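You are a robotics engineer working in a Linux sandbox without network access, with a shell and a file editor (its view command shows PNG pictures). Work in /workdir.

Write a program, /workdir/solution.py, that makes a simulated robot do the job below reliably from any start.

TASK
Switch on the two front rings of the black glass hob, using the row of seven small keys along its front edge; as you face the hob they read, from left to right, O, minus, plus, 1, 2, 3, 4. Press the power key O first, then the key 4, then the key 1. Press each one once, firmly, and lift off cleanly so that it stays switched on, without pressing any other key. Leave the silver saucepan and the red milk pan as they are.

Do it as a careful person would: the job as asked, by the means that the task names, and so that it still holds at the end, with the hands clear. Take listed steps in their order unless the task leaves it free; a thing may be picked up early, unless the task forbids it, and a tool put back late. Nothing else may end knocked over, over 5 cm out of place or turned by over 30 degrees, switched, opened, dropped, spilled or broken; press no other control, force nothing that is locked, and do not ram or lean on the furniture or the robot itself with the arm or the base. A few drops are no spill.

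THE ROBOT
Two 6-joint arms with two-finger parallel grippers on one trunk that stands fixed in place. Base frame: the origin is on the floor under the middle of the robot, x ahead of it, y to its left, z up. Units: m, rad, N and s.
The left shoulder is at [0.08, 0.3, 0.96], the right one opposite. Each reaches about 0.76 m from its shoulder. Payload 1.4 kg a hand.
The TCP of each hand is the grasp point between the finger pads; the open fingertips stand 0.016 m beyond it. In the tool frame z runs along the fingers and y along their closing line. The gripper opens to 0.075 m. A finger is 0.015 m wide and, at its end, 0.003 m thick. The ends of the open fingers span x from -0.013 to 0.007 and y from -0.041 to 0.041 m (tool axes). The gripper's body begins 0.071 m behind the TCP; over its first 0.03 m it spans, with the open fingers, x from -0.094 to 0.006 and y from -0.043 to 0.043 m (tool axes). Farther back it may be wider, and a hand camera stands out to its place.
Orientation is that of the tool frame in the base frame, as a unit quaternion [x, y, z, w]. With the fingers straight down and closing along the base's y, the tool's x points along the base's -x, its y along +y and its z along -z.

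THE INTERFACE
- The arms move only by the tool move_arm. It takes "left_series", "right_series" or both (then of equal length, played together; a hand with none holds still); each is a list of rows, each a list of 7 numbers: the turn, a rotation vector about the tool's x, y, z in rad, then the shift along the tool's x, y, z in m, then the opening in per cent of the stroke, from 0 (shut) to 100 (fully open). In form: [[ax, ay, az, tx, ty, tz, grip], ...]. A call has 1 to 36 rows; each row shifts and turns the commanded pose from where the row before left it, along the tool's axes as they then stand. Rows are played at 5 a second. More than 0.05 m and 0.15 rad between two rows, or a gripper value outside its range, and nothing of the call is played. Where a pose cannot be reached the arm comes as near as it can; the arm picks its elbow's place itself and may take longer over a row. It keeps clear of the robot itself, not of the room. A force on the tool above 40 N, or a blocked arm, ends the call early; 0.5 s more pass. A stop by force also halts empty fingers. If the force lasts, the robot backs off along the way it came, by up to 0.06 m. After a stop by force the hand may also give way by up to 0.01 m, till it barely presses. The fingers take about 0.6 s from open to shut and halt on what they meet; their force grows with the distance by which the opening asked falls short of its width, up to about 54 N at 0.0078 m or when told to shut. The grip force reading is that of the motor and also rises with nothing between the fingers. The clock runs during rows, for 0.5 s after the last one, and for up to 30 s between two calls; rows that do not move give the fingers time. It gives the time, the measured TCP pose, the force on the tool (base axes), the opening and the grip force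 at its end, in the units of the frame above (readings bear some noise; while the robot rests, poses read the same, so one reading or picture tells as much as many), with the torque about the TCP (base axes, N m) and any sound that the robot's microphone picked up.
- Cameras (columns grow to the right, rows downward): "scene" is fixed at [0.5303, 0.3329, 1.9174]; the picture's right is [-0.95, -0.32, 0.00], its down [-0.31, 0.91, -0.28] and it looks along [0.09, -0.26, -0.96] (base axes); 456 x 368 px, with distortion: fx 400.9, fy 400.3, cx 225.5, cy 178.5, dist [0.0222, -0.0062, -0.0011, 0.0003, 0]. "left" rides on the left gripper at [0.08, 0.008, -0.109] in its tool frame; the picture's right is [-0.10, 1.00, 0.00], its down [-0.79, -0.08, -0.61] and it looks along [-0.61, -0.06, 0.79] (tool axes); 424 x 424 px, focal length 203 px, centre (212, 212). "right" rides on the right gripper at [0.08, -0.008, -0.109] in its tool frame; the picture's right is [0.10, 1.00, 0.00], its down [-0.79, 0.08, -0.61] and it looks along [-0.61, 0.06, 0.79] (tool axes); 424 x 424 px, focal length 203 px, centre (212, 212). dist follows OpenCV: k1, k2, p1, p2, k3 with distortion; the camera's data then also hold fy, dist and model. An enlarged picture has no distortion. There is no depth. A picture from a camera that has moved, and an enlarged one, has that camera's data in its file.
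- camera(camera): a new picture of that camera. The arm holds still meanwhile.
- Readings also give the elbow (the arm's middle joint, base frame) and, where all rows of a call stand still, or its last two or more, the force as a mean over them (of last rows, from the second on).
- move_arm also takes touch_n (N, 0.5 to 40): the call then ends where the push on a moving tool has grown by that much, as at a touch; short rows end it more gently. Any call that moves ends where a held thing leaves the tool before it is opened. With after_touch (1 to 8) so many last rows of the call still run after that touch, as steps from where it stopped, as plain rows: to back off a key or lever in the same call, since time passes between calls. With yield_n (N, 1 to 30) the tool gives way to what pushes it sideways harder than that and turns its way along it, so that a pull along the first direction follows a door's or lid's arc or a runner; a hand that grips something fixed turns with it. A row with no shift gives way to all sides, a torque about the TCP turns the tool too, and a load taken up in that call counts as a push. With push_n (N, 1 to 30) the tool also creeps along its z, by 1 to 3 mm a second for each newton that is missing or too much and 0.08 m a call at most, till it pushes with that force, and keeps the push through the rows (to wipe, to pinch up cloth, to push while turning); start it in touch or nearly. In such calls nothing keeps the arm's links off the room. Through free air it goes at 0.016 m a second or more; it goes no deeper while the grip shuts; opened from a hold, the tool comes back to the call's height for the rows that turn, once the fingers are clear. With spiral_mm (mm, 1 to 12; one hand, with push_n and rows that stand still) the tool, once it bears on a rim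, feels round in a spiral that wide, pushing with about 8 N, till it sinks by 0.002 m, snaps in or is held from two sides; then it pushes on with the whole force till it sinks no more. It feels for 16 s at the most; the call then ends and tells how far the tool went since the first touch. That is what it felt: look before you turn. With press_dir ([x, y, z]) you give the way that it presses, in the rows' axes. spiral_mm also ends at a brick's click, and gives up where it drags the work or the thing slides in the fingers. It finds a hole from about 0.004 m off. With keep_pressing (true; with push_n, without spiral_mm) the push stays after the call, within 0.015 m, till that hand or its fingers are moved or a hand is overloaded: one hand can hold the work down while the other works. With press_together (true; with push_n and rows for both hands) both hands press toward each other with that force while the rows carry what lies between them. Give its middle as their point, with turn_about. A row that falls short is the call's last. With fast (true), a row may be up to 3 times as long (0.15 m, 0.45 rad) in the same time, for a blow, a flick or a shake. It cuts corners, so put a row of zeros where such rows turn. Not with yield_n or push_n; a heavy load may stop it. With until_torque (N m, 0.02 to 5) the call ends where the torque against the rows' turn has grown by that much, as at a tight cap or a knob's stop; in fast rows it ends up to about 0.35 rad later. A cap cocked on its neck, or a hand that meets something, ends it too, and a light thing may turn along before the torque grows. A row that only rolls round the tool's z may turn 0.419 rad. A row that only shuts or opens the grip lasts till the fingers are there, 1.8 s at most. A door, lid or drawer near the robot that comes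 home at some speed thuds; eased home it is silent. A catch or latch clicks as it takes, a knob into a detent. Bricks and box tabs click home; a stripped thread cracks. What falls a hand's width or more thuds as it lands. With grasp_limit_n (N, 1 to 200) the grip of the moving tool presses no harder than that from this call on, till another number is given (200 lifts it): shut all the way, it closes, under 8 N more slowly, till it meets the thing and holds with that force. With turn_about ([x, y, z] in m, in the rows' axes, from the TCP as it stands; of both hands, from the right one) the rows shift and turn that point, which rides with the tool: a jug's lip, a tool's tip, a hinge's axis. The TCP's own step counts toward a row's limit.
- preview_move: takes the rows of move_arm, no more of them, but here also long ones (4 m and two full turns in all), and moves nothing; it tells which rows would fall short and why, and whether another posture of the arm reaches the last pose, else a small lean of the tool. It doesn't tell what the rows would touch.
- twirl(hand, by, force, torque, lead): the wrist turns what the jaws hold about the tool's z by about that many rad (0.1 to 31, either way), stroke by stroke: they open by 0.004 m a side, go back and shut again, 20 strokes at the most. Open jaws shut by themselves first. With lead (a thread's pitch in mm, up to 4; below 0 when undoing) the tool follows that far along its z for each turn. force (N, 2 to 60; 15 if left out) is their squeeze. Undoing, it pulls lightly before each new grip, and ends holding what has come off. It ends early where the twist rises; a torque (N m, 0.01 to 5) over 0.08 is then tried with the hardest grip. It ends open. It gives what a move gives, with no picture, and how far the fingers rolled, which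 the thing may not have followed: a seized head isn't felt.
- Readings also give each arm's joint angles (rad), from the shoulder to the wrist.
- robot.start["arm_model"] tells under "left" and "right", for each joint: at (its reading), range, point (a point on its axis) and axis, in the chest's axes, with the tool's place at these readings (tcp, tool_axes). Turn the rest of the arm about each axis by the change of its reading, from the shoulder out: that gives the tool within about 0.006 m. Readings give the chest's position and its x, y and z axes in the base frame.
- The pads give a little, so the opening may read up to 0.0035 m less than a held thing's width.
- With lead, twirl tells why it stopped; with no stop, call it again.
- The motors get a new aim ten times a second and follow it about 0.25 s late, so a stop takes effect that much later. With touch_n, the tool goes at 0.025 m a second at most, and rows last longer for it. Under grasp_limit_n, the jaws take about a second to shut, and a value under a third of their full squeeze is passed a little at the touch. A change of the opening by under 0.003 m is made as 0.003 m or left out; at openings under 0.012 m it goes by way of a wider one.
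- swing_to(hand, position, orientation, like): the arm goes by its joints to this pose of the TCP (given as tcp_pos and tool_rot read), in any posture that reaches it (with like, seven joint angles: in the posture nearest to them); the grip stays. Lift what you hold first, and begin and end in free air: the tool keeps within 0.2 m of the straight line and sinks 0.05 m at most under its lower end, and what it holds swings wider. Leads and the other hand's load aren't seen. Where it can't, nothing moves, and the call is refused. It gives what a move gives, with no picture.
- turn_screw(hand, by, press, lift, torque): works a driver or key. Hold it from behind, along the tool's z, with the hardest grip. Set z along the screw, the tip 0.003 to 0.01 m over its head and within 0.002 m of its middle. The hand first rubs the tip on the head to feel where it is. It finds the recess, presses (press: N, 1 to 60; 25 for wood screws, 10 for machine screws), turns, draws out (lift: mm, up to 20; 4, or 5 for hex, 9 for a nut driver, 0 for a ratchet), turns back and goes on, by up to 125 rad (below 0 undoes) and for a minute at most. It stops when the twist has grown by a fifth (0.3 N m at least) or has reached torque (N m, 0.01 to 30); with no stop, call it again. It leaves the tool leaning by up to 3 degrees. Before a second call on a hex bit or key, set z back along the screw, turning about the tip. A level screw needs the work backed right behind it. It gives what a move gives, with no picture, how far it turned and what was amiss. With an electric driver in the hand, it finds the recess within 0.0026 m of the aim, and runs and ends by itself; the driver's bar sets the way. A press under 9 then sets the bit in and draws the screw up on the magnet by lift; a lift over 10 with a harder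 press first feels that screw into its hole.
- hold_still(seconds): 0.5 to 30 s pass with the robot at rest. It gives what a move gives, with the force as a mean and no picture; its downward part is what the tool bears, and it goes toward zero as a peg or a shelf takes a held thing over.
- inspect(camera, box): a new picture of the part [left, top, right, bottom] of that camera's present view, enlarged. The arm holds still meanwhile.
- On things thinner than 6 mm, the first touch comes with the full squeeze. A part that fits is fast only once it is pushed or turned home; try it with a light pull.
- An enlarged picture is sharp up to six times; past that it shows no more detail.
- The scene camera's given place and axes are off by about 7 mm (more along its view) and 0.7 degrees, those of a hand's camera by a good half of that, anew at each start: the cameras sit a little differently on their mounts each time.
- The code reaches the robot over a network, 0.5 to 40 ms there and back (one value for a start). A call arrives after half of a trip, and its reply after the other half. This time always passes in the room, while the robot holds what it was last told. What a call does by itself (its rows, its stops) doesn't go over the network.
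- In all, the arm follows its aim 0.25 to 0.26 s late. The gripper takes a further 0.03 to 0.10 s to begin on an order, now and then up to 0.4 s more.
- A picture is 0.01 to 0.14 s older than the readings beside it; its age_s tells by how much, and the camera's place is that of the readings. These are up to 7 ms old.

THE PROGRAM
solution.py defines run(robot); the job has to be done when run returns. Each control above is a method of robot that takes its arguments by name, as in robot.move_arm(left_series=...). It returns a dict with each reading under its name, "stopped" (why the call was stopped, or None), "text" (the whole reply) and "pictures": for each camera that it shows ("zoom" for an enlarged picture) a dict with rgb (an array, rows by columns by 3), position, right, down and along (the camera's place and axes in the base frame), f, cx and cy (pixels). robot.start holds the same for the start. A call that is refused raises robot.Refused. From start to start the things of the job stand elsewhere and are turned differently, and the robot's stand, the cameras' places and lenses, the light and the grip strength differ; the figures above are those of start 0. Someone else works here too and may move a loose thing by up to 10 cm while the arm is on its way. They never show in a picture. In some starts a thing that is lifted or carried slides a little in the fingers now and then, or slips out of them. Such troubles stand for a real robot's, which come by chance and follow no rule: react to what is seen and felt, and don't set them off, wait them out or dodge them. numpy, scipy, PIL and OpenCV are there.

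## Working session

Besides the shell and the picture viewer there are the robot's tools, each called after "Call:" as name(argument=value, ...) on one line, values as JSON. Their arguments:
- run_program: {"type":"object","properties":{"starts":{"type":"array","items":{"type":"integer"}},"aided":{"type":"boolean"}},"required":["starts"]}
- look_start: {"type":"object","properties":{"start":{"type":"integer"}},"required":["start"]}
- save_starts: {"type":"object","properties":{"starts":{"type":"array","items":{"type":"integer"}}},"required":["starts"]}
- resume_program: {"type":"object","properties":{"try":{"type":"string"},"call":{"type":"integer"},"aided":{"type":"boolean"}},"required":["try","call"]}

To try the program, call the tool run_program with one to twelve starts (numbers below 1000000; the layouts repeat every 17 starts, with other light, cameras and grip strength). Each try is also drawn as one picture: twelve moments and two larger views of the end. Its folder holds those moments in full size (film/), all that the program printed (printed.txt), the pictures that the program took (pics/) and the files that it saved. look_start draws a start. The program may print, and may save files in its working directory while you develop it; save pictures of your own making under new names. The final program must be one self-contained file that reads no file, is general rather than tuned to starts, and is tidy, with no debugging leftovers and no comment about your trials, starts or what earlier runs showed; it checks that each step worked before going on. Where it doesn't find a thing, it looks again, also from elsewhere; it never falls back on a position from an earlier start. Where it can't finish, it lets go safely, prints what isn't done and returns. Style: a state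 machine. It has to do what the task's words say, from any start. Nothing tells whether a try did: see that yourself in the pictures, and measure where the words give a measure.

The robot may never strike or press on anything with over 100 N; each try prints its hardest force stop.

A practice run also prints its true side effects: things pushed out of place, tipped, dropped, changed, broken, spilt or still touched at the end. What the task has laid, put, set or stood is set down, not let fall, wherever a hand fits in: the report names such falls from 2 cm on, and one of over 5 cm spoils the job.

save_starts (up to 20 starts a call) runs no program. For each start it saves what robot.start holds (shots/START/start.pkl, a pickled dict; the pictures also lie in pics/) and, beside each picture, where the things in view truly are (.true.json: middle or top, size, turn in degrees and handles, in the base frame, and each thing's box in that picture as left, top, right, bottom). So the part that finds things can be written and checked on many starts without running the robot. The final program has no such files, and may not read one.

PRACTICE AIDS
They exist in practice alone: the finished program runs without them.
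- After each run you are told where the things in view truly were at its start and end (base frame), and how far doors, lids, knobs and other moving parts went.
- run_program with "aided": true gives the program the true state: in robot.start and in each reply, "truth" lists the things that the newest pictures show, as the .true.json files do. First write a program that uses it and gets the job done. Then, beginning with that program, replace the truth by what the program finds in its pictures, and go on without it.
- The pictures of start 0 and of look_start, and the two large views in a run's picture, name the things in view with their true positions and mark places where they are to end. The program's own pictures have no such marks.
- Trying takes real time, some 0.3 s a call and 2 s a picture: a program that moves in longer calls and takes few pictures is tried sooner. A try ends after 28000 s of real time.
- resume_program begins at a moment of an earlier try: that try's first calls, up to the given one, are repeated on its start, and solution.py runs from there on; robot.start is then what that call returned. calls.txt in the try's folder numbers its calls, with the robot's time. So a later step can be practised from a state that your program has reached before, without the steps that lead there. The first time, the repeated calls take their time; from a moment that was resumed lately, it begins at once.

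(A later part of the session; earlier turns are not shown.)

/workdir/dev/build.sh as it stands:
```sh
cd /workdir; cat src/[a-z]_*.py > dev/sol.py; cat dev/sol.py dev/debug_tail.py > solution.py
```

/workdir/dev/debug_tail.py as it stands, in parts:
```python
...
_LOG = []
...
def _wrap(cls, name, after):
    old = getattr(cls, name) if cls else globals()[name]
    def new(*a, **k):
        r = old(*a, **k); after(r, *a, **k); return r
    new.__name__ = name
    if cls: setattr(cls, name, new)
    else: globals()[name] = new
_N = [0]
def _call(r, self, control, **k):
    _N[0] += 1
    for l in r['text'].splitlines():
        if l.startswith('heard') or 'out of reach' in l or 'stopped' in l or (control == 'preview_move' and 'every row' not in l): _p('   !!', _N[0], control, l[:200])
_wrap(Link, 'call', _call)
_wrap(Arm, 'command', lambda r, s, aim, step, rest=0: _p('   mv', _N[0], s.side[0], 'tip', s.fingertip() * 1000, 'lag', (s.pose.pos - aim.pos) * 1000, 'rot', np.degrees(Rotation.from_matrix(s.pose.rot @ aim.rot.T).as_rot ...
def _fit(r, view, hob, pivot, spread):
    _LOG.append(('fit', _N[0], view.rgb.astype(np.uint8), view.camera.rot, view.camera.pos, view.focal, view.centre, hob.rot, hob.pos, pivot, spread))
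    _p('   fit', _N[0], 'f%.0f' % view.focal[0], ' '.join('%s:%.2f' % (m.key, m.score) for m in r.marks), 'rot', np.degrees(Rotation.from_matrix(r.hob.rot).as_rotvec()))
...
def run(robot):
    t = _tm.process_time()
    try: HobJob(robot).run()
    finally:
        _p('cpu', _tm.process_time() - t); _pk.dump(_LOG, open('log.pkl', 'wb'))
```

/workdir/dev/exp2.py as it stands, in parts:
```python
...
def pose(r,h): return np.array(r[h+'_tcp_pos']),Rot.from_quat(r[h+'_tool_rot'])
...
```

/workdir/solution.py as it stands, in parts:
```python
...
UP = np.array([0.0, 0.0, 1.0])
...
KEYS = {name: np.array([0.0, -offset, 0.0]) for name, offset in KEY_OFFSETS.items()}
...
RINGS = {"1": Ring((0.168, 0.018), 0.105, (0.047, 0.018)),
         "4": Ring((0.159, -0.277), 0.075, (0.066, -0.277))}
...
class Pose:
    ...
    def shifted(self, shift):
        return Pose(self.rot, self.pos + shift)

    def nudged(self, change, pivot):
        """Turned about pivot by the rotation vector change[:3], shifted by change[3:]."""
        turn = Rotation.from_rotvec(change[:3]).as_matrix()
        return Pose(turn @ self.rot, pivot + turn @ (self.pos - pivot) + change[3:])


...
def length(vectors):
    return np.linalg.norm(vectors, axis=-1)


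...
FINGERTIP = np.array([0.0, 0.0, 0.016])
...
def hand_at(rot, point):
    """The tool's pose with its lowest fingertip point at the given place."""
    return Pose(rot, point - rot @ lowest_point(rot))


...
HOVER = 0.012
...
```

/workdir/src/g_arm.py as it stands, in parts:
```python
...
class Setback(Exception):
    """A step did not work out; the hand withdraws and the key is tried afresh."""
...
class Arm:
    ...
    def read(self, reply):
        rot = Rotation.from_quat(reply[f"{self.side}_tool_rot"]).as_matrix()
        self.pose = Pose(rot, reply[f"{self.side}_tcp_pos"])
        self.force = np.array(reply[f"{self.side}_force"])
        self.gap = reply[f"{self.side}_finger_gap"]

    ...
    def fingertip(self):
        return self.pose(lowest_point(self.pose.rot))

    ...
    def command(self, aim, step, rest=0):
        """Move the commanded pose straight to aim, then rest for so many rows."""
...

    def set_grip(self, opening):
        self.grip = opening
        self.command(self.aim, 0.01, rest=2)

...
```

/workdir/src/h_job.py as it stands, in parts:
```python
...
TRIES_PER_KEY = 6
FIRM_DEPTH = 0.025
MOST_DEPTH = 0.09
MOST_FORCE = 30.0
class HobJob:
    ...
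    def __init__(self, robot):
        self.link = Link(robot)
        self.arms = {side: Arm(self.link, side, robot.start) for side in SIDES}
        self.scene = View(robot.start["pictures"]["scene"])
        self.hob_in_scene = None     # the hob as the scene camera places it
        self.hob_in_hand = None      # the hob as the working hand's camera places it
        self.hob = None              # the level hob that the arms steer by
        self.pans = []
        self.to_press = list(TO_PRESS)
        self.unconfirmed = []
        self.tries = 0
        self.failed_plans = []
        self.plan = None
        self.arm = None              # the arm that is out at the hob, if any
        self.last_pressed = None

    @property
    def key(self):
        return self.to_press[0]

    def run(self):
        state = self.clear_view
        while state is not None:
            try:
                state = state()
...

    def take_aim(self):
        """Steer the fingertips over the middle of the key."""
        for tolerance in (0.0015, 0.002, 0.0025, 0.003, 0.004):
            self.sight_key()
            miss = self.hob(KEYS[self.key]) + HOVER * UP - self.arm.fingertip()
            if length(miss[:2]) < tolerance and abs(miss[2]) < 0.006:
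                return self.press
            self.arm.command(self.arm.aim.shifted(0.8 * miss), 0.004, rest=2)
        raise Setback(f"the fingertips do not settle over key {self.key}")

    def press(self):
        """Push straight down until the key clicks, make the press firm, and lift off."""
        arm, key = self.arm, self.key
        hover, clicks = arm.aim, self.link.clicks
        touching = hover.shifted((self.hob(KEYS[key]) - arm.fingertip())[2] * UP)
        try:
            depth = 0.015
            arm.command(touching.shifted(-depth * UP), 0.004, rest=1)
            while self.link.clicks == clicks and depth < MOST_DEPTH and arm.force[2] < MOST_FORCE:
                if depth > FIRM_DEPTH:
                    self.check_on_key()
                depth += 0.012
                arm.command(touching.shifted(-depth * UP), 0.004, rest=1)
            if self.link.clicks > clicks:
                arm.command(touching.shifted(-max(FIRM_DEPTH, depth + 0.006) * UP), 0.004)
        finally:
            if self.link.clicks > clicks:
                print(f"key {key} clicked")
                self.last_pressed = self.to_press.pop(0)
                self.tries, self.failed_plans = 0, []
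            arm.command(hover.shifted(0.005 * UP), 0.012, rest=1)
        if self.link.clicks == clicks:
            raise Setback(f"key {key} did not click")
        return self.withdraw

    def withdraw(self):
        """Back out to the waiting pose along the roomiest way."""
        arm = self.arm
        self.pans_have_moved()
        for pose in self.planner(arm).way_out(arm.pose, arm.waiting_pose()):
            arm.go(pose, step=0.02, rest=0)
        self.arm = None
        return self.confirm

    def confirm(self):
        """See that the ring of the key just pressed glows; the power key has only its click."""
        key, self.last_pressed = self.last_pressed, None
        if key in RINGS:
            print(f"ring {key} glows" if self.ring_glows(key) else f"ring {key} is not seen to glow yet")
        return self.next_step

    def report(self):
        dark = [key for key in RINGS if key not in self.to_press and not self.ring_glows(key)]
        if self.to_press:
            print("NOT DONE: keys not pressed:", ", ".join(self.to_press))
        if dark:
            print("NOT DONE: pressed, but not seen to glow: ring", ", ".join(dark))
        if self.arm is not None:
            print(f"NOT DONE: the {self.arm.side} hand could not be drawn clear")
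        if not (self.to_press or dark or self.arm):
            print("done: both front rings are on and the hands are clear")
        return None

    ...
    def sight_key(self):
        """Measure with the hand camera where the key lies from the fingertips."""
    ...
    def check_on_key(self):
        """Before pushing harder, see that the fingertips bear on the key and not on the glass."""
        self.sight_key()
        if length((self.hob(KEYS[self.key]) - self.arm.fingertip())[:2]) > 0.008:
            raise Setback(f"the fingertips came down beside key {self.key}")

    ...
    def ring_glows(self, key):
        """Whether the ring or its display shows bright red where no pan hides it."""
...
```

```bash
cd /workdir && cat src/f_plan.py src/e_mount.py
```

```text
# ---------------------------------------------------------------- the hand, the arm and the room

FINGERTIP = np.array([0.0, 0.0, 0.016])
FINGERTIP_HALF = np.array([0.0055, 0.003, 0.0])
WRIST = np.array([-0.044, 0.0, -0.166])
CAMERA_PLACE = np.array([0.08, 0.0, -0.109])
CAMERA_LOOK = np.array([-0.61, 0.0, 0.79])
# Cross-sections of the shut gripper: tool z, least x, greatest x, half width along y.
HAND_SECTIONS = np.array([
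    (-0.087, -0.100, 0.012, 0.055), (-0.064, -0.100, 0.012, 0.055), (-0.058, -0.098, 0.011, 0.039),
    (-0.050, -0.094, 0.010, 0.035), (-0.040, -0.074, 0.009, 0.027), (-0.020, -0.047, 0.008, 0.016),
    (0.000, -0.022, 0.007, 0.008), (0.016, -0.006, 0.006, 0.003)])
# Motor, camera stalk and camera as balls: tool x, y, z and radius.
HAND_BALLS = np.array([
    (-0.044, 0, -0.100, 0.036), (-0.044, 0, -0.130, 0.036), (-0.044, 0, -0.166, 0.040),
    (-0.083, 0, -0.095, 0.024), (0.005, 0, -0.118, 0.016), (0.030, 0, -0.118, 0.016),
    (0.055, 0, -0.118, 0.016), (0.080, 0, -0.118, 0.026)])


def hand_shape():
    """The shut hand as rows of tool x, y, z and radius."""
    balls = [HAND_BALLS]
    for z in (0.016, 0.008, 0.0, -0.01, -0.02, -0.03, -0.04, -0.05, -0.064, -0.076, -0.087):
        low, high, half = (np.interp(z, HAND_SECTIONS[:, 0], column) for column in HAND_SECTIONS.T[1:])
        xs = np.linspace(low, high, int((high - low) / 0.016) + 2)
        ys = np.linspace(-half, half, int(2 * half / 0.016) + 2)
        balls.append([(x, y, z, 0.0) for x in xs for y in ys if x in (low, high) or abs(y) == half])
    return np.concatenate(balls)


HAND = hand_shape()


def hand_rotation(yaw, pitch, roll):
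    """Fingers leaning by pitch from straight down towards the heading yaw, rolled by roll."""
    angles = np.stack(np.broadcast_arrays(yaw, np.pi - np.asarray(pitch), roll), -1)
    return Rotation.from_euler("ZYZ", angles).as_matrix()


def lowest_point(rots):
    """The point of the shut fingertips, in tool axes, that meets a level surface first."""
    return FINGERTIP - FINGERTIP_HALF * np.clip(rots[..., 2, :] / 0.25, -1, 1)


def hand_at(rot, point):
    """The tool's pose with its lowest fingertip point at the given place."""
    return Pose(rot, point - rot @ lowest_point(rot))


def trace(poses, step=0.02, turn=0.1):
    """Rotations and positions at even steps along straight moves from pose to pose."""
    rots, places = [poses[0].rot[None]], [poses[0].pos[None]]
    for first, second in zip(poses, poses[1:]):
        swing = Rotation.from_matrix(first.rot.T @ second.rot).as_rotvec()
        count = int(max(length(second.pos - first.pos) / step, length(swing) / turn)) + 1
        shares = np.arange(1, count + 1)[:, None] / count
        rots.append(first.rot @ Rotation.from_rotvec(shares * swing).as_matrix())
        places.append(first.pos + shares * (second.pos - first.pos))
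    return np.concatenate(rots), np.concatenate(places)


class Linkage:
    """An arm's joints: a turret, three joints in an upright plane, a wrist bend and a roll."""

    def __init__(self, model, chest):
        self.points = chest(model["point"])
        self.angles = np.array(model["at"])
        self.limits = np.array(model["range"])
        forward = np.cross(chest.rot @ model["axis"][1], UP)
        links = np.diff([*self.points[[1, 3, 4]], self.points[5] - 0.04 * forward], axis=0)
        self.lengths = length(links)
        self.slopes = np.arctan2(links[:, 2], links @ forward)

    def solve(self, rots, places):
        """For tool poses: the least angle left to a joint's end, and balls around wrist and forearm."""
        fingers = rots[..., 2]
        wrist = places + rots @ WRIST
        forward = unit((wrist - self.points[0]) * (1, 1, 0))
        sideways = np.cross(UP, forward)
        bend_axis = unit(np.cross(fingers, sideways))
        down = np.cross(sideways, bend_axis)
        knuckle = wrist - self.lengths[2] * down
        shoulder = self.points[0] * (1, 1, 0) + self.points[1, 2] * UP + 0.02 * forward
        out, rise = ((knuckle - shoulder) * forward).sum(-1), (knuckle - shoulder)[..., 2]
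        upper, fore = self.lengths[:2]
        span = np.hypot(out, rise)
        opening = np.arccos(np.clip((upper ** 2 + span ** 2 - fore ** 2) / (2 * upper * span), -1, 1))
        first = np.arctan2(rise, out) + opening
        second = np.arctan2(rise - upper * np.sin(first), out - upper * np.cos(first))
        third = np.arctan2(down[..., 2], (down * forward).sum(-1))
        dips = self.slopes - np.stack([first, second, third], -1)
        pitches = self.angles[[1, 3, 4]] + np.diff(dips, axis=-1, prepend=0)
        bend = np.arccos(np.clip((fingers * sideways).sum(-1), -1, 1))
        roll = np.arccos(np.clip(-(rots[..., 0] * bend_axis).sum(-1), -1, 1))
        joints = np.concatenate([pitches, bend[..., None], roll[..., None]], -1)
        low, high = self.limits[[1, 3, 4, 5, 6]].T
        slack = np.minimum(joints - low, high - joints)
        slack[..., 3] -= 0.3
        slack = np.minimum(slack.min(-1), 6 * (upper + fore - 0.02 - span))
        elbow = shoulder + upper * (np.cos(first)[..., None] * forward + np.sin(first)[..., None] * UP)
        balls = [wrist + 0.055 * bend_axis, knuckle]
        balls += [knuckle + share * (elbow - knuckle) for share in (0.2, 0.4, 0.6, 0.8, 1.0)]
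        return slack, np.stack(balls, -2)


ARM_BALL_RADIUS = 0.05


def corner_distance(first, second):
    """The signed distance to the quarter space where both coordinates are negative."""
    outside = np.hypot(np.maximum(first, 0), np.maximum(second, 0))
    return outside + np.minimum(np.maximum(first, second), 0)


def pan_distance(points, pans):
    """The distance of points in the hob frame to the nearest pan or handle."""
    nearest = np.full(points.shape[:-1], 1.0)
    for shape, centre, handles in pans:
        beside = length(points[..., :2] - centre[:2]) - shape.radius
        nearest = np.minimum(nearest, corner_distance(beside, points[..., 2] - shape.height))
        for root, end in handle_line(shape, centre, handles, (0.0, 1.0)):
            rod = end - root
            share = np.clip((points - root) @ rod / (rod @ rod), 0, 1)
            nearest = np.minimum(nearest, length(points - root - share[..., None] * rod) - HANDLE_RADIUS)
    return nearest


def kitchen_distance(points):
    """The distance of points in the hob frame to the worktops and to the tall unit on the right."""
    x, y, z = np.moveaxis(points, -1, 0)
    worktop = corner_distance(np.minimum(WORKTOP_EDGE_X - x, 0.25 - y), z - GLASS_Z)
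    return np.minimum(worktop, corner_distance(-0.1 - x, y + 0.47))


# ---------------------------------------------------------------- choosing how to press

HOVER = 0.012
AMPLE_ROOM = 2.5
Plan = namedtuple("Plan", "score room side rot away route")


class Planner:
    """Chooses one arm's hand pose and path for a key, given where the hob and the pans are."""

    def __init__(self, side, linkage, hob, pans):
        self.side, self.linkage, self.hob, self.pans = side, linkage, hob, pans

    def room(self, rots, places, extra=0.0):
        """For tool poses: the least clearance, in units of how far that part may be off.

        Poses that the arm cannot take have a negative room.
        """
        slack, arm = self.linkage.solve(rots, places)
        hand = places[:, None] + HAND[:, :3] @ rots.transpose(0, 2, 1)
        balls = np.concatenate([hand, arm], axis=1)
        radii = np.concatenate([HAND[:, 3], np.full(arm.shape[1], ARM_BALL_RADIUS)])
        from_tip = np.minimum(length(balls - (places + rots @ FINGERTIP)[:, None]), 0.2)
        local = self.hob.local(balls)
        by_pans = (pan_distance(local, self.pans) - radii) / (0.005 + extra + 0.06 * from_tip)
        by_kitchen = (kitchen_distance(local) - radii) / (0.0005 + extra + 0.09 * from_tip)
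        by_kitchen[from_tip < 0.02] = AMPLE_ROOM
        own_side = (SIDES[self.side] * balls[..., 1] + 0.22 - radii) / 0.01
        least = np.minimum(np.minimum(by_pans, by_kitchen), own_side).min(axis=1)
        return np.minimum(np.minimum(least, (slack - 0.04) / 0.04), AMPLE_ROOM)

    def keys_in_sight(self, rots, places):
        """For tool poses: which keys the hand camera sees, and how steeply (a sine)."""
        keys = self.hob(ROW)
        rays = (keys - places[:, None]) @ rots - CAMERA_PLACE
        in_frame = unit(rays) @ CAMERA_LOOK > 0.74
        share = (0.008 - CAMERA_PLACE[0]) / np.minimum(rays[..., 0], -1e-6)
        crossing = CAMERA_PLACE + share[..., None] * rays
        half = np.interp(crossing[..., 2], HAND_SECTIONS[:, 0], HAND_SECTIONS[:, 3])
        behind_hand = (share < 1) & (crossing[..., 2] < 0.019) & (np.abs(crossing[..., 1]) < half + 0.003)
        to_camera = (places + rots @ CAMERA_PLACE)[:, None] - keys
        steepness = unit(to_camera)[..., 2]
        way = keys[:, None] + np.linspace(0.1, 1.0, 10)[:, None] * to_camera[..., None, :]
        behind_pan = pan_distance(self.hob.local(way), self.pans).min(axis=-1) < 0.003
        return in_frame & ~behind_hand & ~behind_pan & (steepness > 0.15), steepness

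    def route(self, start, goal):
        """The roomiest of a few ways between two tool poses, as (room, poses after start)."""
        ways = [[goal]]
        for back, up in ((0.05, 0.0), (0.05, 0.05), (0.1, 0.0), (0.1, 0.08), (0.0, 0.08)):
            ways.append([goal.shifted((-back, 0.0, up)), goal])
        best = (-np.inf, None)
        for way in ways:
            room = self.room(*trace([start] + way), extra=0.005)[1:].min()
            if room > best[0] + 0.1:
                best = (room, way)
            if room > AMPLE_ROOM - 0.5:
                break
        return best

    def plans(self, key, start):
        """Ways to press the key with this arm, coming from the tool pose start."""
        target, index = self.hob(KEYS[key]), list(KEYS).index(key)
        grid = itertools.product(range(-75, 76, 15), (10, 20, 28, 35, 42, 48, 54), range(-105, 106, 15))
        yaw, pitch, roll = np.radians(list(grid)).T
        rots = self.hob.rot @ hand_rotation(yaw, pitch, roll)
        places = target - np.einsum("nij,nj->ni", rots, lowest_point(rots))
        room = np.minimum(self.room(rots, places), self.room(rots, places + HOVER * UP))
        sight, steepness = self.keys_in_sight(rots, places + HOVER * UP)
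        merit = (np.minimum(steepness[:, index] / 0.5, 1.0) + 0.2 * np.minimum(sight.sum(axis=1), 4)
                 - 0.1 * np.abs(yaw) - 0.1 * np.abs(roll) - 0.1 * np.abs(pitch - 0.5))
        usable = np.flatnonzero((room > 0) & sight[:, index])
        found = []
        for n in usable[np.argsort(-(room_worth(room) + merit)[usable])][:30]:
            if len(found) >= 4 and room_worth(room[n]) + merit[n] < max(plan.score for plan in found):
                break
            hover = Pose(rots[n], places[n] + HOVER * UP)
            way_in, worth, away = self.way_in(hover, yaw[n])
            if way_in > 0:
                way_there, route = self.route(start, hover.shifted(STAND_OFF * away))
                least = min(room[n], way_in, way_there)
                if least > 0:
                    score = room_worth(least) + merit[n] + worth
                    found.append(Plan(score, least, self.side, rots[n], away, route))
        return found

    def way_in(self, hover, yaw):
        """The best straight approach to the hover pose: room, a mark for sight, direction away."""
        steps = np.linspace(0.0, STAND_OFF, 7)[1:, None]
        rots = np.repeat(hover.rot[None], len(steps), axis=0)
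        options = []
        for bearing, rise in itertools.product((0.0, yaw, -0.6, 0.6), (0.5, 0.25, 1.0)):
            away = self.hob.rot @ unit(rise * UP - heading(bearing))
            room = self.room(rots, hover.pos + steps * away, extra=0.05 * steps).min()
            sight = self.keys_in_sight(rots[:1], hover.pos + steps[-1:] * away)[0]
            options.append((room, 0.3 * min(sight.sum() - 4, 0), away))
        return max(options, key=lambda option: room_worth(option[0]) + option[1])

    def way_out(self, pose, waiting):
        """Poses that lead from pose, wherever it is, back to the waiting pose."""
        if self.hob.local(pose(FINGERTIP))[0] < -STAND_OFF - 0.04:
            return [waiting]
        best = (-np.inf, None)
        for bearing, rise in itertools.product((0.0, -0.6, 0.6, -1.1, 1.1), (0.5, 0.2, 1.0)):
            clear = pose.shifted(STAND_OFF * self.hob.rot @ unit(rise * UP - heading(bearing)))
            room = self.room(*trace([pose, clear], 0.012))[1:].min()
            if room > best[0]:
                onward, way = self.route(waiting, clear)
                if min(room, onward + 0.5) > best[0]:
                    best = (min(room, onward + 0.5), way[::-1] + [waiting])
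        return best[1]


def room_worth(room):
    return 2.5 * np.sqrt(np.maximum(room, 0))


# ---------------------------------------------------------------- the hand camera's mount

# Edges of a finger as its camera sees them: tool x, distance from the pad's face, tool z.
FINGER_EDGES = (
    [(0.0065, 0.0008, 0.0155), (0.0065, 0.003, 0.0155)],
    [(0.0065, 0.0032, 0.0145), (0.0065, 0.005, 0.003), (0.007, 0.0072, -0.010),
     (0.007, 0.0098, -0.019), (0.008, 0.016, -0.035)],
    [(0.005, 0.0003, 0.0155), (0.0, 0.0003, 0.016), (-0.006, 0.0008, 0.016), (-0.019, 0.0008, 0.0)],
)


def find_mount_error(sightings):
    """Where the camera really sits on the hand, from the outline of the open fingers.

    sightings holds (view, tool pose, finger gap).  Returns the camera's offset from its
    given place in tool axes, and how well the outline matched.
    """
    models = []
    for view, tool, gap in sightings:
        points, ahead = [], []
        for side, edge in itertools.product((-1, 1), FINGER_EDGES):
            corners = (np.array(edge) + (0, gap / 2, 0)) * (1, side, 1)
            for first, second in zip(corners, corners[1:]):
                stretch = np.linspace(first, second, 9)
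                points.append(stretch[1:-1])
                ahead.append(stretch[2:])
        points, ahead = np.concatenate(points), np.concatenate(ahead)
        run = unit(view.project(tool(ahead)) - view.project(tool(points)))
        edges = [edge_directions(view.rgb[..., k], 0.03).astype(np.float32) for k in (0, 2)]
        models.append((view, tool, points, run * (1, -1), edges))

    def match(offsets):
        total = 0.0
        for view, tool, points, normal, edges in models:
            placed = tool(points - offsets[:, None])
            total = total + np.mean([np.abs((view.sample(channel, placed) * normal).sum(-1))
                                     for channel in edges], axis=(0, 2))
        return total / len(models)

    best = np.zeros(3)
    for step, count in ((0.0012, 13), (0.0003, 6)):
        offsets = best + step * np.array(list(itertools.product(range(-count, count + 1), repeat=3)))
        scores = match(offsets)
        best = offsets[scores.argmax()]
    return best, float(scores.max())
```

```bash
cd /workdir && cat src/c_row.py src/d_pans.py
```

```text
# ---------------------------------------------------------------- finding the keys

PATCH_STEP = 0.0004
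LEGEND_HALF = 16
Mark = namedtuple("Mark", "key score pixel")
RowFit = namedtuple("RowFit", "hob marks")


def guess_rows(view):
    """Hob poses at which the picture has small bright spots spaced like the keys."""
    step = 0.002
    xs, ys = np.arange(0.25, 0.95, step), np.arange(-0.5, 0.75, step)
    ground = plane_grid(xs, ys, USUAL_HOB_HEIGHT)
    flat = np.log(view.sample(view.white, ground) + 30)
    around = np.zeros((17, 17), np.uint8)
    cv2.circle(around, (8, 8), 7, 1)
    smooth = cv2.GaussianBlur(flat, None, 1.3)
    spots = np.clip(smooth - cv2.dilate(smooth, around), 0, 0.2) * view.shows(ground)
    spots = cv2.GaussianBlur(spots.astype(np.float32), None, 1.0)
    yaws = np.radians(np.arange(-30, 30.1, 1.0))
    scores = np.zeros((len(yaws),) + spots.shape, np.float32)
    for score, yaw in zip(scores, yaws):
        for dx, dy, _ in ROW @ turn_z(yaw).T / step:
            score += cv2.warpAffine(spots, np.array([[1, 0, -dy], [0, 1, -dx]]), spots.shape[::-1])
    best_yaw = yaws[scores.argmax(axis=0)]
    return [Pose(turn_z(best_yaw[i, j]), ground[i, j]) for i, j in peaks(scores.max(axis=0), 4, 15)]


def legend_template(key, pixels_per_cell):
    """The key's legend on the patch grid, blurred as the camera would show it."""
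    fine, half = 4, 2 * LEGEND_HALF
    side = 2 * half + 1
    canvas = np.zeros((side * fine, side * fine), np.uint8)
    per_mm = fine * 0.001 / PATCH_STEP
    for stroke in LEGENDS[key]:
        corners = (np.array(stroke)[:, ::-1] * (1, -1) * per_mm + (side * fine - 1) / 2)[:, ::-1]
        cv2.polylines(canvas, [np.round(corners).astype(np.int32)], False, 255, int(1.9 * per_mm))
    sharp = cv2.resize(canvas, (side, side), interpolation=cv2.INTER_AREA).astype(np.float32)
    spread = 0.6 * np.linalg.inv(pixels_per_cell.T @ pixels_per_cell) + 0.4 * np.eye(2)
    cells = np.stack(np.mgrid[-12:13, -12:13], -1)
    kernel = np.exp(-0.5 * np.einsum("ija,ab,ijb->ij", cells, np.linalg.inv(spread), cells))
    blurred = cv2.filter2D(sharp, -1, kernel / kernel.sum())
    return blurred[LEGEND_HALF:-LEGEND_HALF, LEGEND_HALF:-LEGEND_HALF]


def match_legend(view, hob, key, reach):
    """Marks for the places within reach (x, y) of the key that look like its legend."""
    nearby = view.project(hob(KEYS[key] + PATCH_STEP * np.array([[0, 0, 0], [1, 0, 0], [0, 1, 0]])))
    pixels_per_cell = (nearby[1:] - nearby[0]).T
    if np.linalg.svd(pixels_per_cell)[1][1] < 0.1:
        return []
    template = legend_template(key, pixels_per_cell)
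    template = (template - template.mean()) / template.std()
    half = (np.asarray(reach) / PATCH_STEP).astype(int) + LEGEND_HALF
    grid = hob(KEYS[key] + plane_grid(*(np.arange(-n, n + 1) * PATCH_STEP for n in half), 0.0))
    patch = view.sample(view.white, grid)
    inner = np.s_[LEGEND_HALF:-LEGEND_HALF, LEGEND_HALF:-LEGEND_HALF]
    variance = (cv2.blur(patch ** 2, template.shape) - cv2.blur(patch, template.shape) ** 2)[inner]
    score = cv2.matchTemplate(patch, template, cv2.TM_CCORR) / template.size / np.sqrt(variance + 150)
    score *= cv2.erode(view.shows(grid).astype(np.uint8), np.ones(template.shape, np.uint8))[inner]
    marks = []
    for i, j in peaks(score, 5, 11):
        if score[i, j] > 0.55 and 0 < i < score.shape[0] - 1 and 0 < j < score.shape[1] - 1:
            weights = np.maximum(score[i - 1:i + 2, j - 1:j + 2] - score[i, j] + 0.05, 0)
            place = np.average(grid[inner][i - 1:i + 2, j - 1:j + 2], axis=(0, 1), weights=weights)
            marks.append(Mark(key, score[i, j], view.project(place)))
    return marks


def consistent_marks(marks, expected, slopes, spread, noise):
    """The best set of marks, one a key, that a single likely change of pose explains."""
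    best, best_gain = [], 0.0
    for seed in marks:
        change, cov = np.zeros(6), np.diag(spread ** 2)
        chosen, total, options = [], 0.0, [seed]
        while options:
            rated = []
            for mark in options:
                slope = slopes[mark.key]
                miss = mark.pixel - expected[mark.key] - slope @ change
                weight = np.linalg.inv(slope @ cov @ slope.T + noise ** 2 * np.eye(2))
                gain = mark.score - 0.5 - 0.025 * miss @ weight @ miss
                rated.append((gain, mark, miss, cov @ slope.T @ weight))
            gain, mark, miss, kalman = max(rated, key=lambda entry: entry[0])
            if gain < 0 and chosen:
                break
            change, cov = change + kalman @ miss, cov - kalman @ slopes[mark.key] @ cov
            chosen.append(mark)
            total += gain
            options = [other for other in marks if all(other.key != used.key for used in chosen)]
        if total > best_gain:
            best, best_gain = chosen, total
    return best


def fit_row(view, hob, pivot, spread):
    """Correct the hob's pose so that its keys fall on their legends in the picture.

    spread gives the expected error of the pose: three turns about pivot, three shifts.
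    """
    spread = np.asarray(spread, float)
    noise = max(0.5, 0.0003 * view.focal[0] / length(hob(ROW[3]) - view.camera.pos))

    def pixels(change, keys):
        return view.project(hob.nudged(change, pivot)([KEYS[key] for key in keys]))

    def misses(change):
        seen = np.array([mark.pixel for mark in marks])
        errors = (pixels(change, [mark.key for mark in marks]) - seen) / noise
        return np.concatenate([errors.ravel(), change / spread])

    change, marks = np.zeros(6), []
    for reach, slack in (((0.05, 0.035), 2.5), ((0.008, 0.008), 1.5)):
        fitted = hob.nudged(change, pivot)
        marks = [mark for key in KEYS for mark in match_legend(view, fitted, key, reach)]
        now = pixels(change, KEYS)
        slopes = np.stack([(pixels(change + step, KEYS) - now) / 1e-4 for step in 1e-4 * np.eye(6)], -1)
        marks = consistent_marks(marks, dict(zip(KEYS, now - slopes @ change)),
                                 dict(zip(KEYS, slopes)), spread, slack * noise)
        if not marks:
            return RowFit(hob, [])
        change = least_squares(misses, change, x_scale=spread).x
    return RowFit(hob.nudged(change, pivot), marks)


def sure_keys(fit):
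    return [mark.key for mark in fit.marks if mark.score > 0.78]


# ---------------------------------------------------------------- finding the pans

PanShape = namedtuple("PanShape", "name radius height root_z end_z reach red")
PAN_SHAPES = (PanShape("milk pan", 0.07, 0.068, 0.056, 0.089, 0.222, True),
              PanShape("saucepan", 0.08, 0.083, 0.071, 0.104, 0.232, False))
HANDLE_RADIUS = 0.011
Pan = namedtuple("Pan", "shape centre handles")


def handle_line(shape, centre, yaws, fractions):
    """Points on the handle's axis, from its root (0) to its end (1), for each yaw."""
    fractions = np.asarray(fractions, float)[:, None]
    out = shape.radius + fractions * (shape.reach - shape.radius)
    rise = shape.root_z + fractions * (shape.end_z - shape.root_z)
    return centre + heading(yaws)[..., None, :] * out + rise * UP


def edge_directions(image, floor):
    """The brightness gradient along rows and columns, scaled to about one at clear edges."""
    smooth = cv2.GaussianBlur(np.log(image + 25), None, 0.8)
    gradient = np.stack(np.gradient(smooth), -1)
    return gradient / np.sqrt((gradient ** 2).sum(-1, keepdims=True) + floor ** 2)


def find_rim(view, hob, shape, visible):
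    """The pan's middle in the hob frame and how well its rim shows there."""
    step = 0.0015
    ground = plane_grid(np.arange(-0.1, 0.56, step), np.arange(-0.53, 0.28, step), shape.height)
    rgb = view.sample(view.rgb, hob(ground))
    seen = view.sample(visible, hob(ground)) * view.shows(hob(ground))
    edges = edge_directions(rgb[..., 0], 0.03) * seen[..., None]
    offsets = np.stack(np.mgrid[-60:61, -60:61], -1) * step

    def mean_over(image, weights):
        return cv2.filter2D(image.astype(np.float32), -1, weights.astype(np.float32))

    def ring(radius):
        weights = np.exp(-0.5 * ((length(offsets) - radius) / step) ** 2)
        return weights / weights.sum()

    outline = ring(shape.radius + 0.001)
    ridge = 0.7 * outline - 0.3 * ring(shape.radius - 0.005)
    rim = -sum(mean_over(edges[..., k], ridge * unit(offsets)[..., k]) for k in (0, 1))
    redness = (rgb[..., 0] - rgb[..., 1:].max(axis=2)) / (rgb[..., 0] + 25)
    red_rim = mean_over(np.clip(6 * redness - 1, 0, 1) * seen, ring(shape.radius - 0.002))
    share = np.maximum(mean_over(seen, outline), 0.6)
    white = rgb.min(axis=2)
    light = np.clip((white - np.percentile(white, 25)) / 35, 0, 1)
    disc = length(offsets) < 0.55 * shape.radius
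    filled = mean_over(np.maximum(light, 1 - seen), disc / disc.sum())
    colour = red_rim / share if shape.red else 1 - red_rim / share
    score = rim / share * filled * (0.3 + 0.7 * colour)
    i, j = peaks(score, 1, 9)[0]
    return ground[i, j] * (1, 1, 0), float(score[i, j])


def strip_frame(view, axis):
    """For lines in space: their sideways direction, and their run and normal in the picture."""
    along = unit(axis[:, -1:] - axis[:, :1])
    run = unit(view.project(axis + 0.002 * along) - view.project(axis))[..., ::-1]
    return unit(np.cross(along, axis - view.camera.pos)) * HANDLE_RADIUS, run, run[..., ::-1] * (1, -1)


def outline_scores(view, axis, seen):
    """How much each line looks like a grey rod: two long edges, and none across it."""
    across, run, normal = strip_frame(view, axis)
    channels = [edge_directions(view.rgb[..., k], 0.02).astype(np.float32) for k in (0, 2)]
    count = np.maximum(seen.sum(axis=-1), 16)

    def gradient(edges, width, direction):
        return (view.sample(edges, axis + width * across) * direction).sum(-1) * seen

    def straight_edge(edges, width):
        steady = np.abs(gradient(edges, width, normal).reshape(len(axis), 4, -1).sum(-1)).sum(-1)
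        return np.maximum(steady - 0.7 * np.abs(gradient(edges, width, run)).sum(-1), 0) / count

    sides = [np.max([straight_edge(edges, side * width) for edges in channels
                     for width in (0.75, 0.9, 1.05, 1.2)], axis=0) for side in (-1, 1)]
    crossings = np.mean([np.abs(gradient(edges, width, run)).sum(-1) / count
                         for edges in channels for width in (-0.5, 0.0, 0.5)], axis=0)
    middle = np.median([view.sample(view.white, axis + width * across)
                        for width in (-0.6, -0.3, 0.0, 0.3, 0.6)], axis=0)
    glare = (np.clip((middle - 150) / 50, 0, 1) * seen).sum(-1) / count
    return np.sqrt(sides[0] * sides[1]) - 0.6 * crossings - 0.6 * glare


def mirror_scores(view, axis, seen):
    """How much each line looks like a rod's mirror image: darker than both its flanks."""
    across = strip_frame(view, axis)[0]
    grey = np.log(cv2.GaussianBlur(view.rgb.mean(axis=2), None, 0.7) + 25)
    left, middle, right = (view.sample(grey, axis + width * across) for width in (-1.6, 0.0, 1.6))
    darker = np.clip((np.minimum(left, right) - middle) / 0.25, 0, 1)
    return (darker * seen).sum(-1) / np.maximum(seen.sum(-1), 16)


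def handle_scores(view, hob, shape, centre, visible, yaws):
    """For each yaw, the evidence for a handle there, and how much of it would be in sight."""
    line = handle_line(shape, centre, yaws, np.linspace(0.2, 0.96, 40))
    axis, mirrored = hob(line), hob(line * (1, 1, -1) + 2 * GLASS_Z * UP)
    seen, mirror_seen = (view.sample(visible, points) * view.shows(points) for points in (axis, mirrored))
    scores = outline_scores(view, axis, seen) + 0.6 * mirror_scores(view, mirrored, mirror_seen)
    return scores, seen.mean(axis=-1)
```

```bash
cd /workdir && cut -c1-190 runs/008_start0/dbg.txt | grep -v " rim "; ls runs; ls runs/008_start0
```

```text
   mv 1 l tip [360.2 300.2 888. ] lag [ 2.9  0.  -1.4] rot [-0.  -0.1 -0. ] F [7.1 0.8 1.1]
   mv 2 l tip [ 286.8  299.6 1038.1] lag [-0.1 -0.4 -3.2] rot [ 0.   0.4 -0.1] F [ 0.3  0.2 -2.6]
   mv 3 r tip [ 359.6 -296.8  884.7] lag [ 1.3  0.9 -3.7] rot [-0.   0.2  0. ] F [6.1 0.4 1.2]
   mv 4 r tip [ 290.5 -301.7 1041.2] lag [ 1.7 -0.8 -2.5] rot [-0.1 -0.1 -0. ] F [ 0.3  1.2 -0.7]
   fit 6 f1074 3:0.84 O:0.92 2:0.90 -:0.90 4:0.89 +:0.88 1:0.87 rot [-0.1 -0.   0.2]
HOB [560.6 260.3 913.2] [560.6 260.3 913.3]
   handle 8 milk pan 182 1.11 2nd 0.19
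   handle 9 saucepan 0 1.03 2nd 0.16
   mount [ 5.4  1.5 -3.9] 0.84
   mv 12 l tip [ 285.8  298.7 1039.7] lag [-1.2 -1.3 -1.7] rot [ 0.   0.2 -0.1] F [-0.3  0.9 -1.5]
PLAN O left (-15 28 0) room 2.5 score 5.7 away [-8.9 -0.   4.5] 1
   mv 14 l tip [478.9 264.2 968.9] lag [-2.5  2.9  1.7] rot [ 0.2 -0.3  0.5] F [-3.5  1.7 -2.7]
   fit 15 f718 -:0.89 O:0.90 +:0.88 rot [ 0.7  0.7 -0.1]
   sight O key [556.3 259.1 909.7] key-tip [ 77.4  -5.1 -59.2]
   mv 17 l tip [522.5 258.9 936.6] lag [-3.9  2.7  0.5] rot [0.3 0.3 0.7] F [-6.2  0.1 -1.7]
   fit 18 f643 O:0.90 -:0.87 +:0.84 rot [ 0.5  0.6 -0.4]
   sight O key [556.9 256.4 909.7] key-tip [ 34.4  -2.5 -26.8]
   mv 20 l tip [559.6 255.1 924.6] lag [-1.4  1.4  3.4] rot [ 0.1 -0.3  0.4] F [-6.2  1.2 -1.5]
   fit 21 f578 O:0.88 -:0.88 +:0.82 rot [ 0.4  0.6 -0.4]
   sight O key [557.1 254.7 909.6] key-tip [ -2.6  -0.3 -15.1]
   mv 22 l tip [559.9 254.8 924.6] lag [0.9 1.5 5.8] rot [-0.  -0.4  0.2] F [2.3 1.  1.5]
   fit 23 f582 O:0.88 -:0.88 +:0.82 rot [ 0.4  0.6 -0.5]
   sight O key [557.  254.5 909.6] key-tip [ -2.9  -0.3 -15. ]
   mv 24 l tip [555.7 254.4 916.2] lag [-0.7  1.2 -0.1] rot [0.1 0.5 0.2] F [ 2.8 -0.2  0.6]
   fit 25 f582 +:0.82 -:0.87 O:0.84 rot [ 0.5  0.6 -0.5]
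   sight O key [556.9 254.4 910.1] key-tip [ 1.2  0.  -6.1]
   !! 26 move_arm heard: click
   mv 26 l tip [556.9 253.9 909.5] lag [ 0.2  0.8 14.3] rot [ 0.1 -0.4  0.2] F [4.7 0.5 8.3]
   mv 27 l tip [557.1 253.8 908.9] lag [ 0.2  0.7 23.6] rot [-0.  -1.2  0.3] F [ 2.2  0.1 10.9]
   mv 28 l tip [556.4 253.8 925.3] lag [-0.2  0.7  4. ] rot [ 0.  -0.3  0.1] F [-5.9 -0.3 -2.1]
   mv 30 l tip [479.4 252.7 960.3] lag [ 3.3 -0.2 -1.3] rot [-0.2 -0.1 -0.2] F [6.6 0.6 1.2]
   mv 31 l tip [ 289.1  300.1 1042.3] lag [ 2.3 -0.1  1. ] rot [-0.1 -0.5 -0.3] F [ 0.9 -0.9  1.1]
   handle 33 milk pan 182 1.10 2nd 0.19
   handle 34 saucepan 0 1.03 2nd 0.13
   mount [-5.4  1.5  2.7] 0.88
   mv 37 r tip [ 288.5 -301.6 1041.1] lag [-0.2 -0.7 -2.6] rot [ 0.   0.1 -0. ] F [-0.5 -0.5 -0.5]
PLAN 4 right (30 42 75) room 2.2 score 5.1 away [-7.1 -0.   7.1] 2
   mv 39 r tip [441.7  -8.5 987.1] lag [-2.4 -3.3 -1.1] rot [-0.3  0.4 -0. ] F [-4.2 -3.3 -1.7]
   mv 41 r tip [494.9  -2.9 987.4] lag [-1.6 -0.5  0.5] rot [-0.2 -0.3 -0.4] F [-4.3 -1.3 -1.4]
   fit 42 f736 3:0.81 4:0.86 2:0.86 rot [ 2.3 -1.3 -0.5]
   sight 4 key [556.3   3.1 922.5] key-tip [ 61.4   6.  -64.9]
   mv 44 r tip [529.1   2.9 959.6] lag [-3.3 -0.6  0.1] rot [-0.1  0.1 -0.3] F [-5.9 -2.3 -1.7]
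   fit 45 f662 2:0.89 4:0.87 3:0.82 rot [ 2.2 -1.1 -0.7]
   sight 4 key [555.6   2.9 921.5] key-tip [ 26.6   0.  -38.1]
   mv 47 r tip [554.9   1.7 934.4] lag [-3.9 -1.8  1. ] rot [-0.1  0.5 -0.1] F [-4.4 -1.5 -0.3]
   fit 48 f590 2:0.88 4:0.87 3:0.82 rot [ 1.9 -1.  -0.9]
   sight 4 key [555.    2.5 920.9] key-tip [  0.    0.8 -13.5]
   mv 49 r tip [561.4   5.7 919.4] lag [ 2.3  1.9 14.3] rot [ 0.8 -1.1 -0. ] F [-0.4 -0.2  2.9]
   mv 50 r tip [563.4   8.2 917.4] lag [ 4.1  4.2 24.1] rot [ 1.7 -1.8  0.4] F [ 1.2 -0.2  6.6]
   fit 51 f556 4:0.87 3:0.82 2:0.76 rot [ 1.5 -0.7 -1.6]
   sight 4 key [553.9   3.5 919.4] key-tip [-9.5 -4.7  2. ]
   mv 52 r tip [557.    3.6 929.2] lag [-1.8  0.2 -9.2] rot [-0.  1.  0.] F [-1.1 -0.8 -2.7]
SETBACK press the fingertips came down beside key 4
   mv 54 r tip [470.8   3.1 950.3] lag [ 0.3 -0.  -5.6] rot [-0.4  0.8  0.2] F [5.8 2.2 1.3]
   mv 55 r tip [419.5   4.5 949.7] lag [ 1.1  1.  -2.7] rot [-0.7  0.5  0.3] F [ 3.   1.1 -0.1]
   mv 56 r tip [ 291.  -300.5 1040.3] lag [ 2.1  0.4 -2.4] rot [-0.   0.1 -0. ] F [ 0.8  1.3 -1.6]
   handle 58 milk pan 182 1.11 2nd 0.18
   handle 59 saucepan 0 1.03 2nd 0.13
PLAN 4 right (45 48 30) room 2.2 score 5.0 away [-9.7 -0.   2.4] 2
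   mv 62 r tip [414.7  -2.4 954.3] lag [ 0.2 -5.1 -1.3] rot [-0.6  0.2  0. ] F [-2.9 -3.  -1.5]
   mv 64 r tip [466.5   7.4 956.7] lag [-0.1 -1.   2.1] rot [ 0.  -0.3 -0.2] F [-4.6 -1.8 -1.6]
   fit 65 f718 2:0.76 4:0.85 rot [ 2.   0.  -0.6]
   fit 66 f365 2:0.83 4:0.92 1:0.81 +:0.67 3:0.62 rot [ 2.1  0.  -0.4]
   sight 4 key [554.4   2.7 921.8] key-tip [ 88.   -4.7 -35. ]
   mv 68 r tip [519.8   3.9 943.6] lag [0.  0.2 3.1] rot [ 0.1 -0.8 -0.3] F [-4.9 -2.2 -1.1]
   fit 69 f668 2:0.79 4:0.87 3:0.75 rot [ 2.1  0.1 -0.1]
   sight 4 key [554.9   2.5 920.4] key-tip [ 35.2  -1.4 -23.2]
   mv 71 r tip [555.3   2.2 933.5] lag [ 0.5 -0.2  4.3] rot [ 0.  -0.6 -0.1] F [-4.3 -1.4 -1.6]
   fit 72 f633 3:0.81 2:0.75 4:0.74 rot [2.2 0.2 0.2]
   fit 73 f336 2:0.80 3:0.88 4:0.81 1:0.60 rot [ 2.1  0.3 -0.2]
   sight 4 key [554.7   2.5 919.5] key-tip [ -0.6   0.4 -14. ]
   !! 74 move_arm heard: click
   mv 74 r tip [560.2   6.  918.4] lag [ 5.   3.3 18. ] rot [ 1.  -2.1  0.3] F [1.4 0.7 4.7]
   mv 75 r tip [563.4   8.2 917.3] lag [ 7.9  5.3 26.6] rot [ 1.9 -3.3  0.5] F [1.8 0.4 6.1]
   mv 76 r tip [554.4   2.3 931. ] lag [-0.2 -0.1 -3.1] rot [0.1 0.2 0.2] F [-3.  -1.4 -1.5]
   mv 78 r tip [468.2   0.7 946.2] lag [ 2.  -1.2 -5.5] rot [-0.6  0.6  0.2] F [5.8 3.4 0.4]
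   mv 79 r tip [416.8   1.7 949.6] lag [ 2.6 -1.6 -4.5] rot [-0.6  0.8  0.1] F [5.2 2.3 1.6]
   mv 80 r tip [ 289.1 -298.5 1040.6] lag [ 1.4 -0.1 -4. ] rot [-0.1  0.  -0. ] F [-2.8  2.2 -5.2]
   glow 81 4 True
   handle 83 milk pan 182 1.11 2nd 0.19
   handle 84 saucepan 0 1.03 2nd 0.14
PLAN 1 left (-30 35 -30) room 2.5 score 5.6 away [-8.9 -0.   4.5] 1
   mv 87 l tip [469.7 125.3 971.4] lag [-1.7  2.7  0.8] rot [0.6 0.1 0.3] F [-3.8  1.9 -1.5]
   fit 88 f598 +:0.82 2:0.88 1:0.85 rot [0.4 0.9 0.3]
   sight 1 key [555.7 119.1 911.5] key-tip [ 86.   -6.2 -60. ]
   mv 90 l tip [519.7 116.5 940.2] lag [-5.3  0.2  1.4] rot [0.5 0.7 0. ] F [-4.2  0.5 -1.5]
   fit 91 f507 +:0.82 1:0.85 2:0.84 rot [0.4 0.8 0.5]
   sight 1 key [555.9 119.1 911.6] key-tip [ 36.2   2.6 -28.5]
   mv 93 l tip [559.4 118.7 925.2] lag [-2.1 -0.1  2.9] rot [-0.  -0.1  0.1] F [-6.   1.3 -1.3]
   fit 94 f433 +:0.84 1:0.87 2:0.70 rot [0.3 0.9 0.4]
   sight 1 key [555.4 117.4 911.7] key-tip [ -3.9  -1.3 -13.5]
   mv 95 l tip [558.9 118.  924.7] lag [0.5 0.3 3.5] rot [-0.  -0.1 -0. ] F [ 1.8 -1.7  1.2]
   fit 96 f431 +:0.84 1:0.86 2:0.70 rot [0.4 0.8 0.5]
   sight 1 key [554.9 116.7 912.1] key-tip [ -3.9  -1.3 -12.6]
   mv 97 l tip [553.6 118.2 916.5] lag [-1.2  1.4 -4.1] rot [ 0.3  0.9 -0.1] F [ 4.1 -0.9  0.4]
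   fit 98 f359 +:0.82 1:0.88 3:0.69 2:0.67 rot [0.6 0.8 0.8]
   sight 1 key [555.  115.8 912.3] key-tip [ 1.3 -2.4 -4.2]
   mv 99 l tip [554.6 117.  921.2] lag [-1.4  2.1 -5.6] rot [ 0.2  0.7 -0.1] F [-1.3  0.8 -1.4]
   fit 100 f437 +:0.83 1:0.87 2:0.70 rot [0.6 0.8 0.6]
   sight 1 key [554.5 115.  912.5] key-tip [-0.1 -2.  -8.8]
   !! 101 move_arm heard: click
   mv 101 l tip [557.9 115.4 910.4] lag [1.5 0.7 7.2] rot [-0.2 -0.5 -0.1] F [ 3.6 -0.5  3.7]
   mv 102 l tip [561.2 113.7 909.6] lag [ 4.5 -0.9 16.3] rot [-0.8 -1.7 -0.2] F [3.6 0.1 5.7]
   mv 103 l tip [555.  115.9 928.6] lag [-1.2  1.1 -3.3] rot [-0.2  0.2 -0.2] F [-3.1  1.  -1.7]
   mv 105 l tip [479.2 114.5 970.3] lag [ 3.5  0.  -1.9] rot [-0.3 -0.1 -0.3] F [ 8.4 -1.4  2. ]
   mv 106 l tip [ 289.2  302.  1044.8] lag [2.5 2.  2.9] rot [-0.1 -0.7  0. ] F [ 1.3 -1.8  3.4]
   glow 107 1 True
   glow 108 1 True
   glow 109 4 True
cpu 17.666690738
002_start0
003_start7
004_start7
005_start1
005_start13
005_start2
008_start0
calls.txt
dbg.txt
film
film.png
log.pkl
pics
printed.txt
solution.py
```

```bash
cd /workdir && python3 - <<'E'
import re
p='src/h_job.py'
s=open(p).read()
a=s.index('    def take_aim(self):'); b=s.index('    def withdraw(self):')
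s=s[:a]+'''    def take_aim(self):
        """Steer the fingertips over the key, without letting them sink."""
        for _ in range(4):
            self.sight_key()
            miss = self.hob(KEYS[self.key]) + HOVER * UP - self.arm.fingertip()
            if self.clicked() or length(miss[:2]) < 0.005:
                return self.press
            miss[2] = max(miss[2], 0.002)
            self.arm.command(self.arm.aim.shifted(miss), 0.004, rest=2)
        raise Setback(f"the fingertips do not settle over key {self.key}")

    def press(self):
        """Bear down on the key step by step until it clicks, make the press firm, and lift off."""
        arm = self.arm
        hover, attitude = arm.aim, arm.pose.rot
        height = (arm.fingertip() - self.hob(KEYS[self.key]))[2]
        try:
            for count, depth in enumerate(np.arange(-height, MOST_DEPTH, PRESS_STEP)):
                if self.clicked() or arm.force[2] > MOST_FORCE:
                    break
                if depth > 0.012 and count % 3 == 0:
                    self.check_on_key()
                arm.bear_down(hand_at(attitude, self.hob(KEYS[self.key])), PRESS_STEP)
                if self.clicked():
                    for _ in range(2):
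                        arm.bear_down(hand_at(attitude, self.hob(KEYS[self.key])), PRESS_STEP)
        finally:
            arm.command(hover.shifted(0.005 * UP), 0.012, rest=1)
        if not self.clicked():
            raise Setback(f"key {self.key} did not click")
        return self.withdraw

'''+s[b:]
s=s.replace('''FIRM_DEPTH = 0.025
''','''PRESS_STEP = 0.004
FIRM_DEPTH = 0.025
''')
s=s.replace('''        self.unconfirmed = []
''','')
s=s.replace('''        self.last_pressed = None

    @property''','''        self.clicks_counted = 0

    @property''')
s=s.replace('''        return self.to_press[0]

''','''        return self.to_press[0]

    def clicked(self):
        return self.link.clicks > self.clicks_counted

''')
a=s.index('    def confirm(self):'); b=s.index('    def report(self):')
s=s[:a]+'''    def confirm(self):
        """Tick the key off if it clicked, and see that its ring glows; the power key has only its click."""
        if self.clicked():
            key = self.to_press.pop(0)
            self.clicks_counted, self.tries, self.failed_plans = self.link.clicks, 0, []
            print(f"key {key} clicked")
            if key in RINGS:
                print(f"ring {key} glows" if self.ring_glows(key) else f"ring {key} is not seen to glow yet")
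        return self.next_step

'''+s[b:]
open(p,'w').write(s)
p='src/g_arm.py'
s=open(p).read()
s=s.replace('''    def set_grip(self''','''    def bear_down(self, goal, step):
        """Lower the aim by step, and steer against the drift that the soft joints allow under load."""
        twist = Rotation.from_matrix(goal.rot @ self.pose.rot.T).as_rotvec()
        drift = (goal(FINGERTIP) - self.pose(FINGERTIP)) * (1, 1, 0)
        change = np.concatenate([0.5 * twist, 0.7 * drift - step * UP])
        self.command(self.aim.nudged(change, self.aim(FINGERTIP)), 0.006)

    def set_grip(self''')
open(p,'w').write(s)
p='dev/debug_tail.py'
s=open(p).read()
s=s.replace('''    _N[0] += 1
''','''    _N[0] += 1
    if control == 'move_arm': _LAST[0] = {a: b for a, b in r.items() if a != 'pictures'}
''').replace("_N = [0]","_N = [0]; _LAST = [None]")
s=s.replace('''def _fit(r''','''_wrap(Arm, 'command', lambda r, s, aim, step, rest=0: _LOG.append(('mv', _N[0], s.side, aim.rot, aim.pos, _LAST[0])))
def _fit(r''')
s=s.replace("    try: HobJob","    _LOG.append(('start', 0, {a: b for a, b in robot.start.items() if a != 'pictures'}))\n    try: HobJob")
open(p,'w').write(s)
E
sh dev/build.sh; python3 -c "import ast;ast.parse(open('solution.py').read())"
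```

```text
(no output)
```

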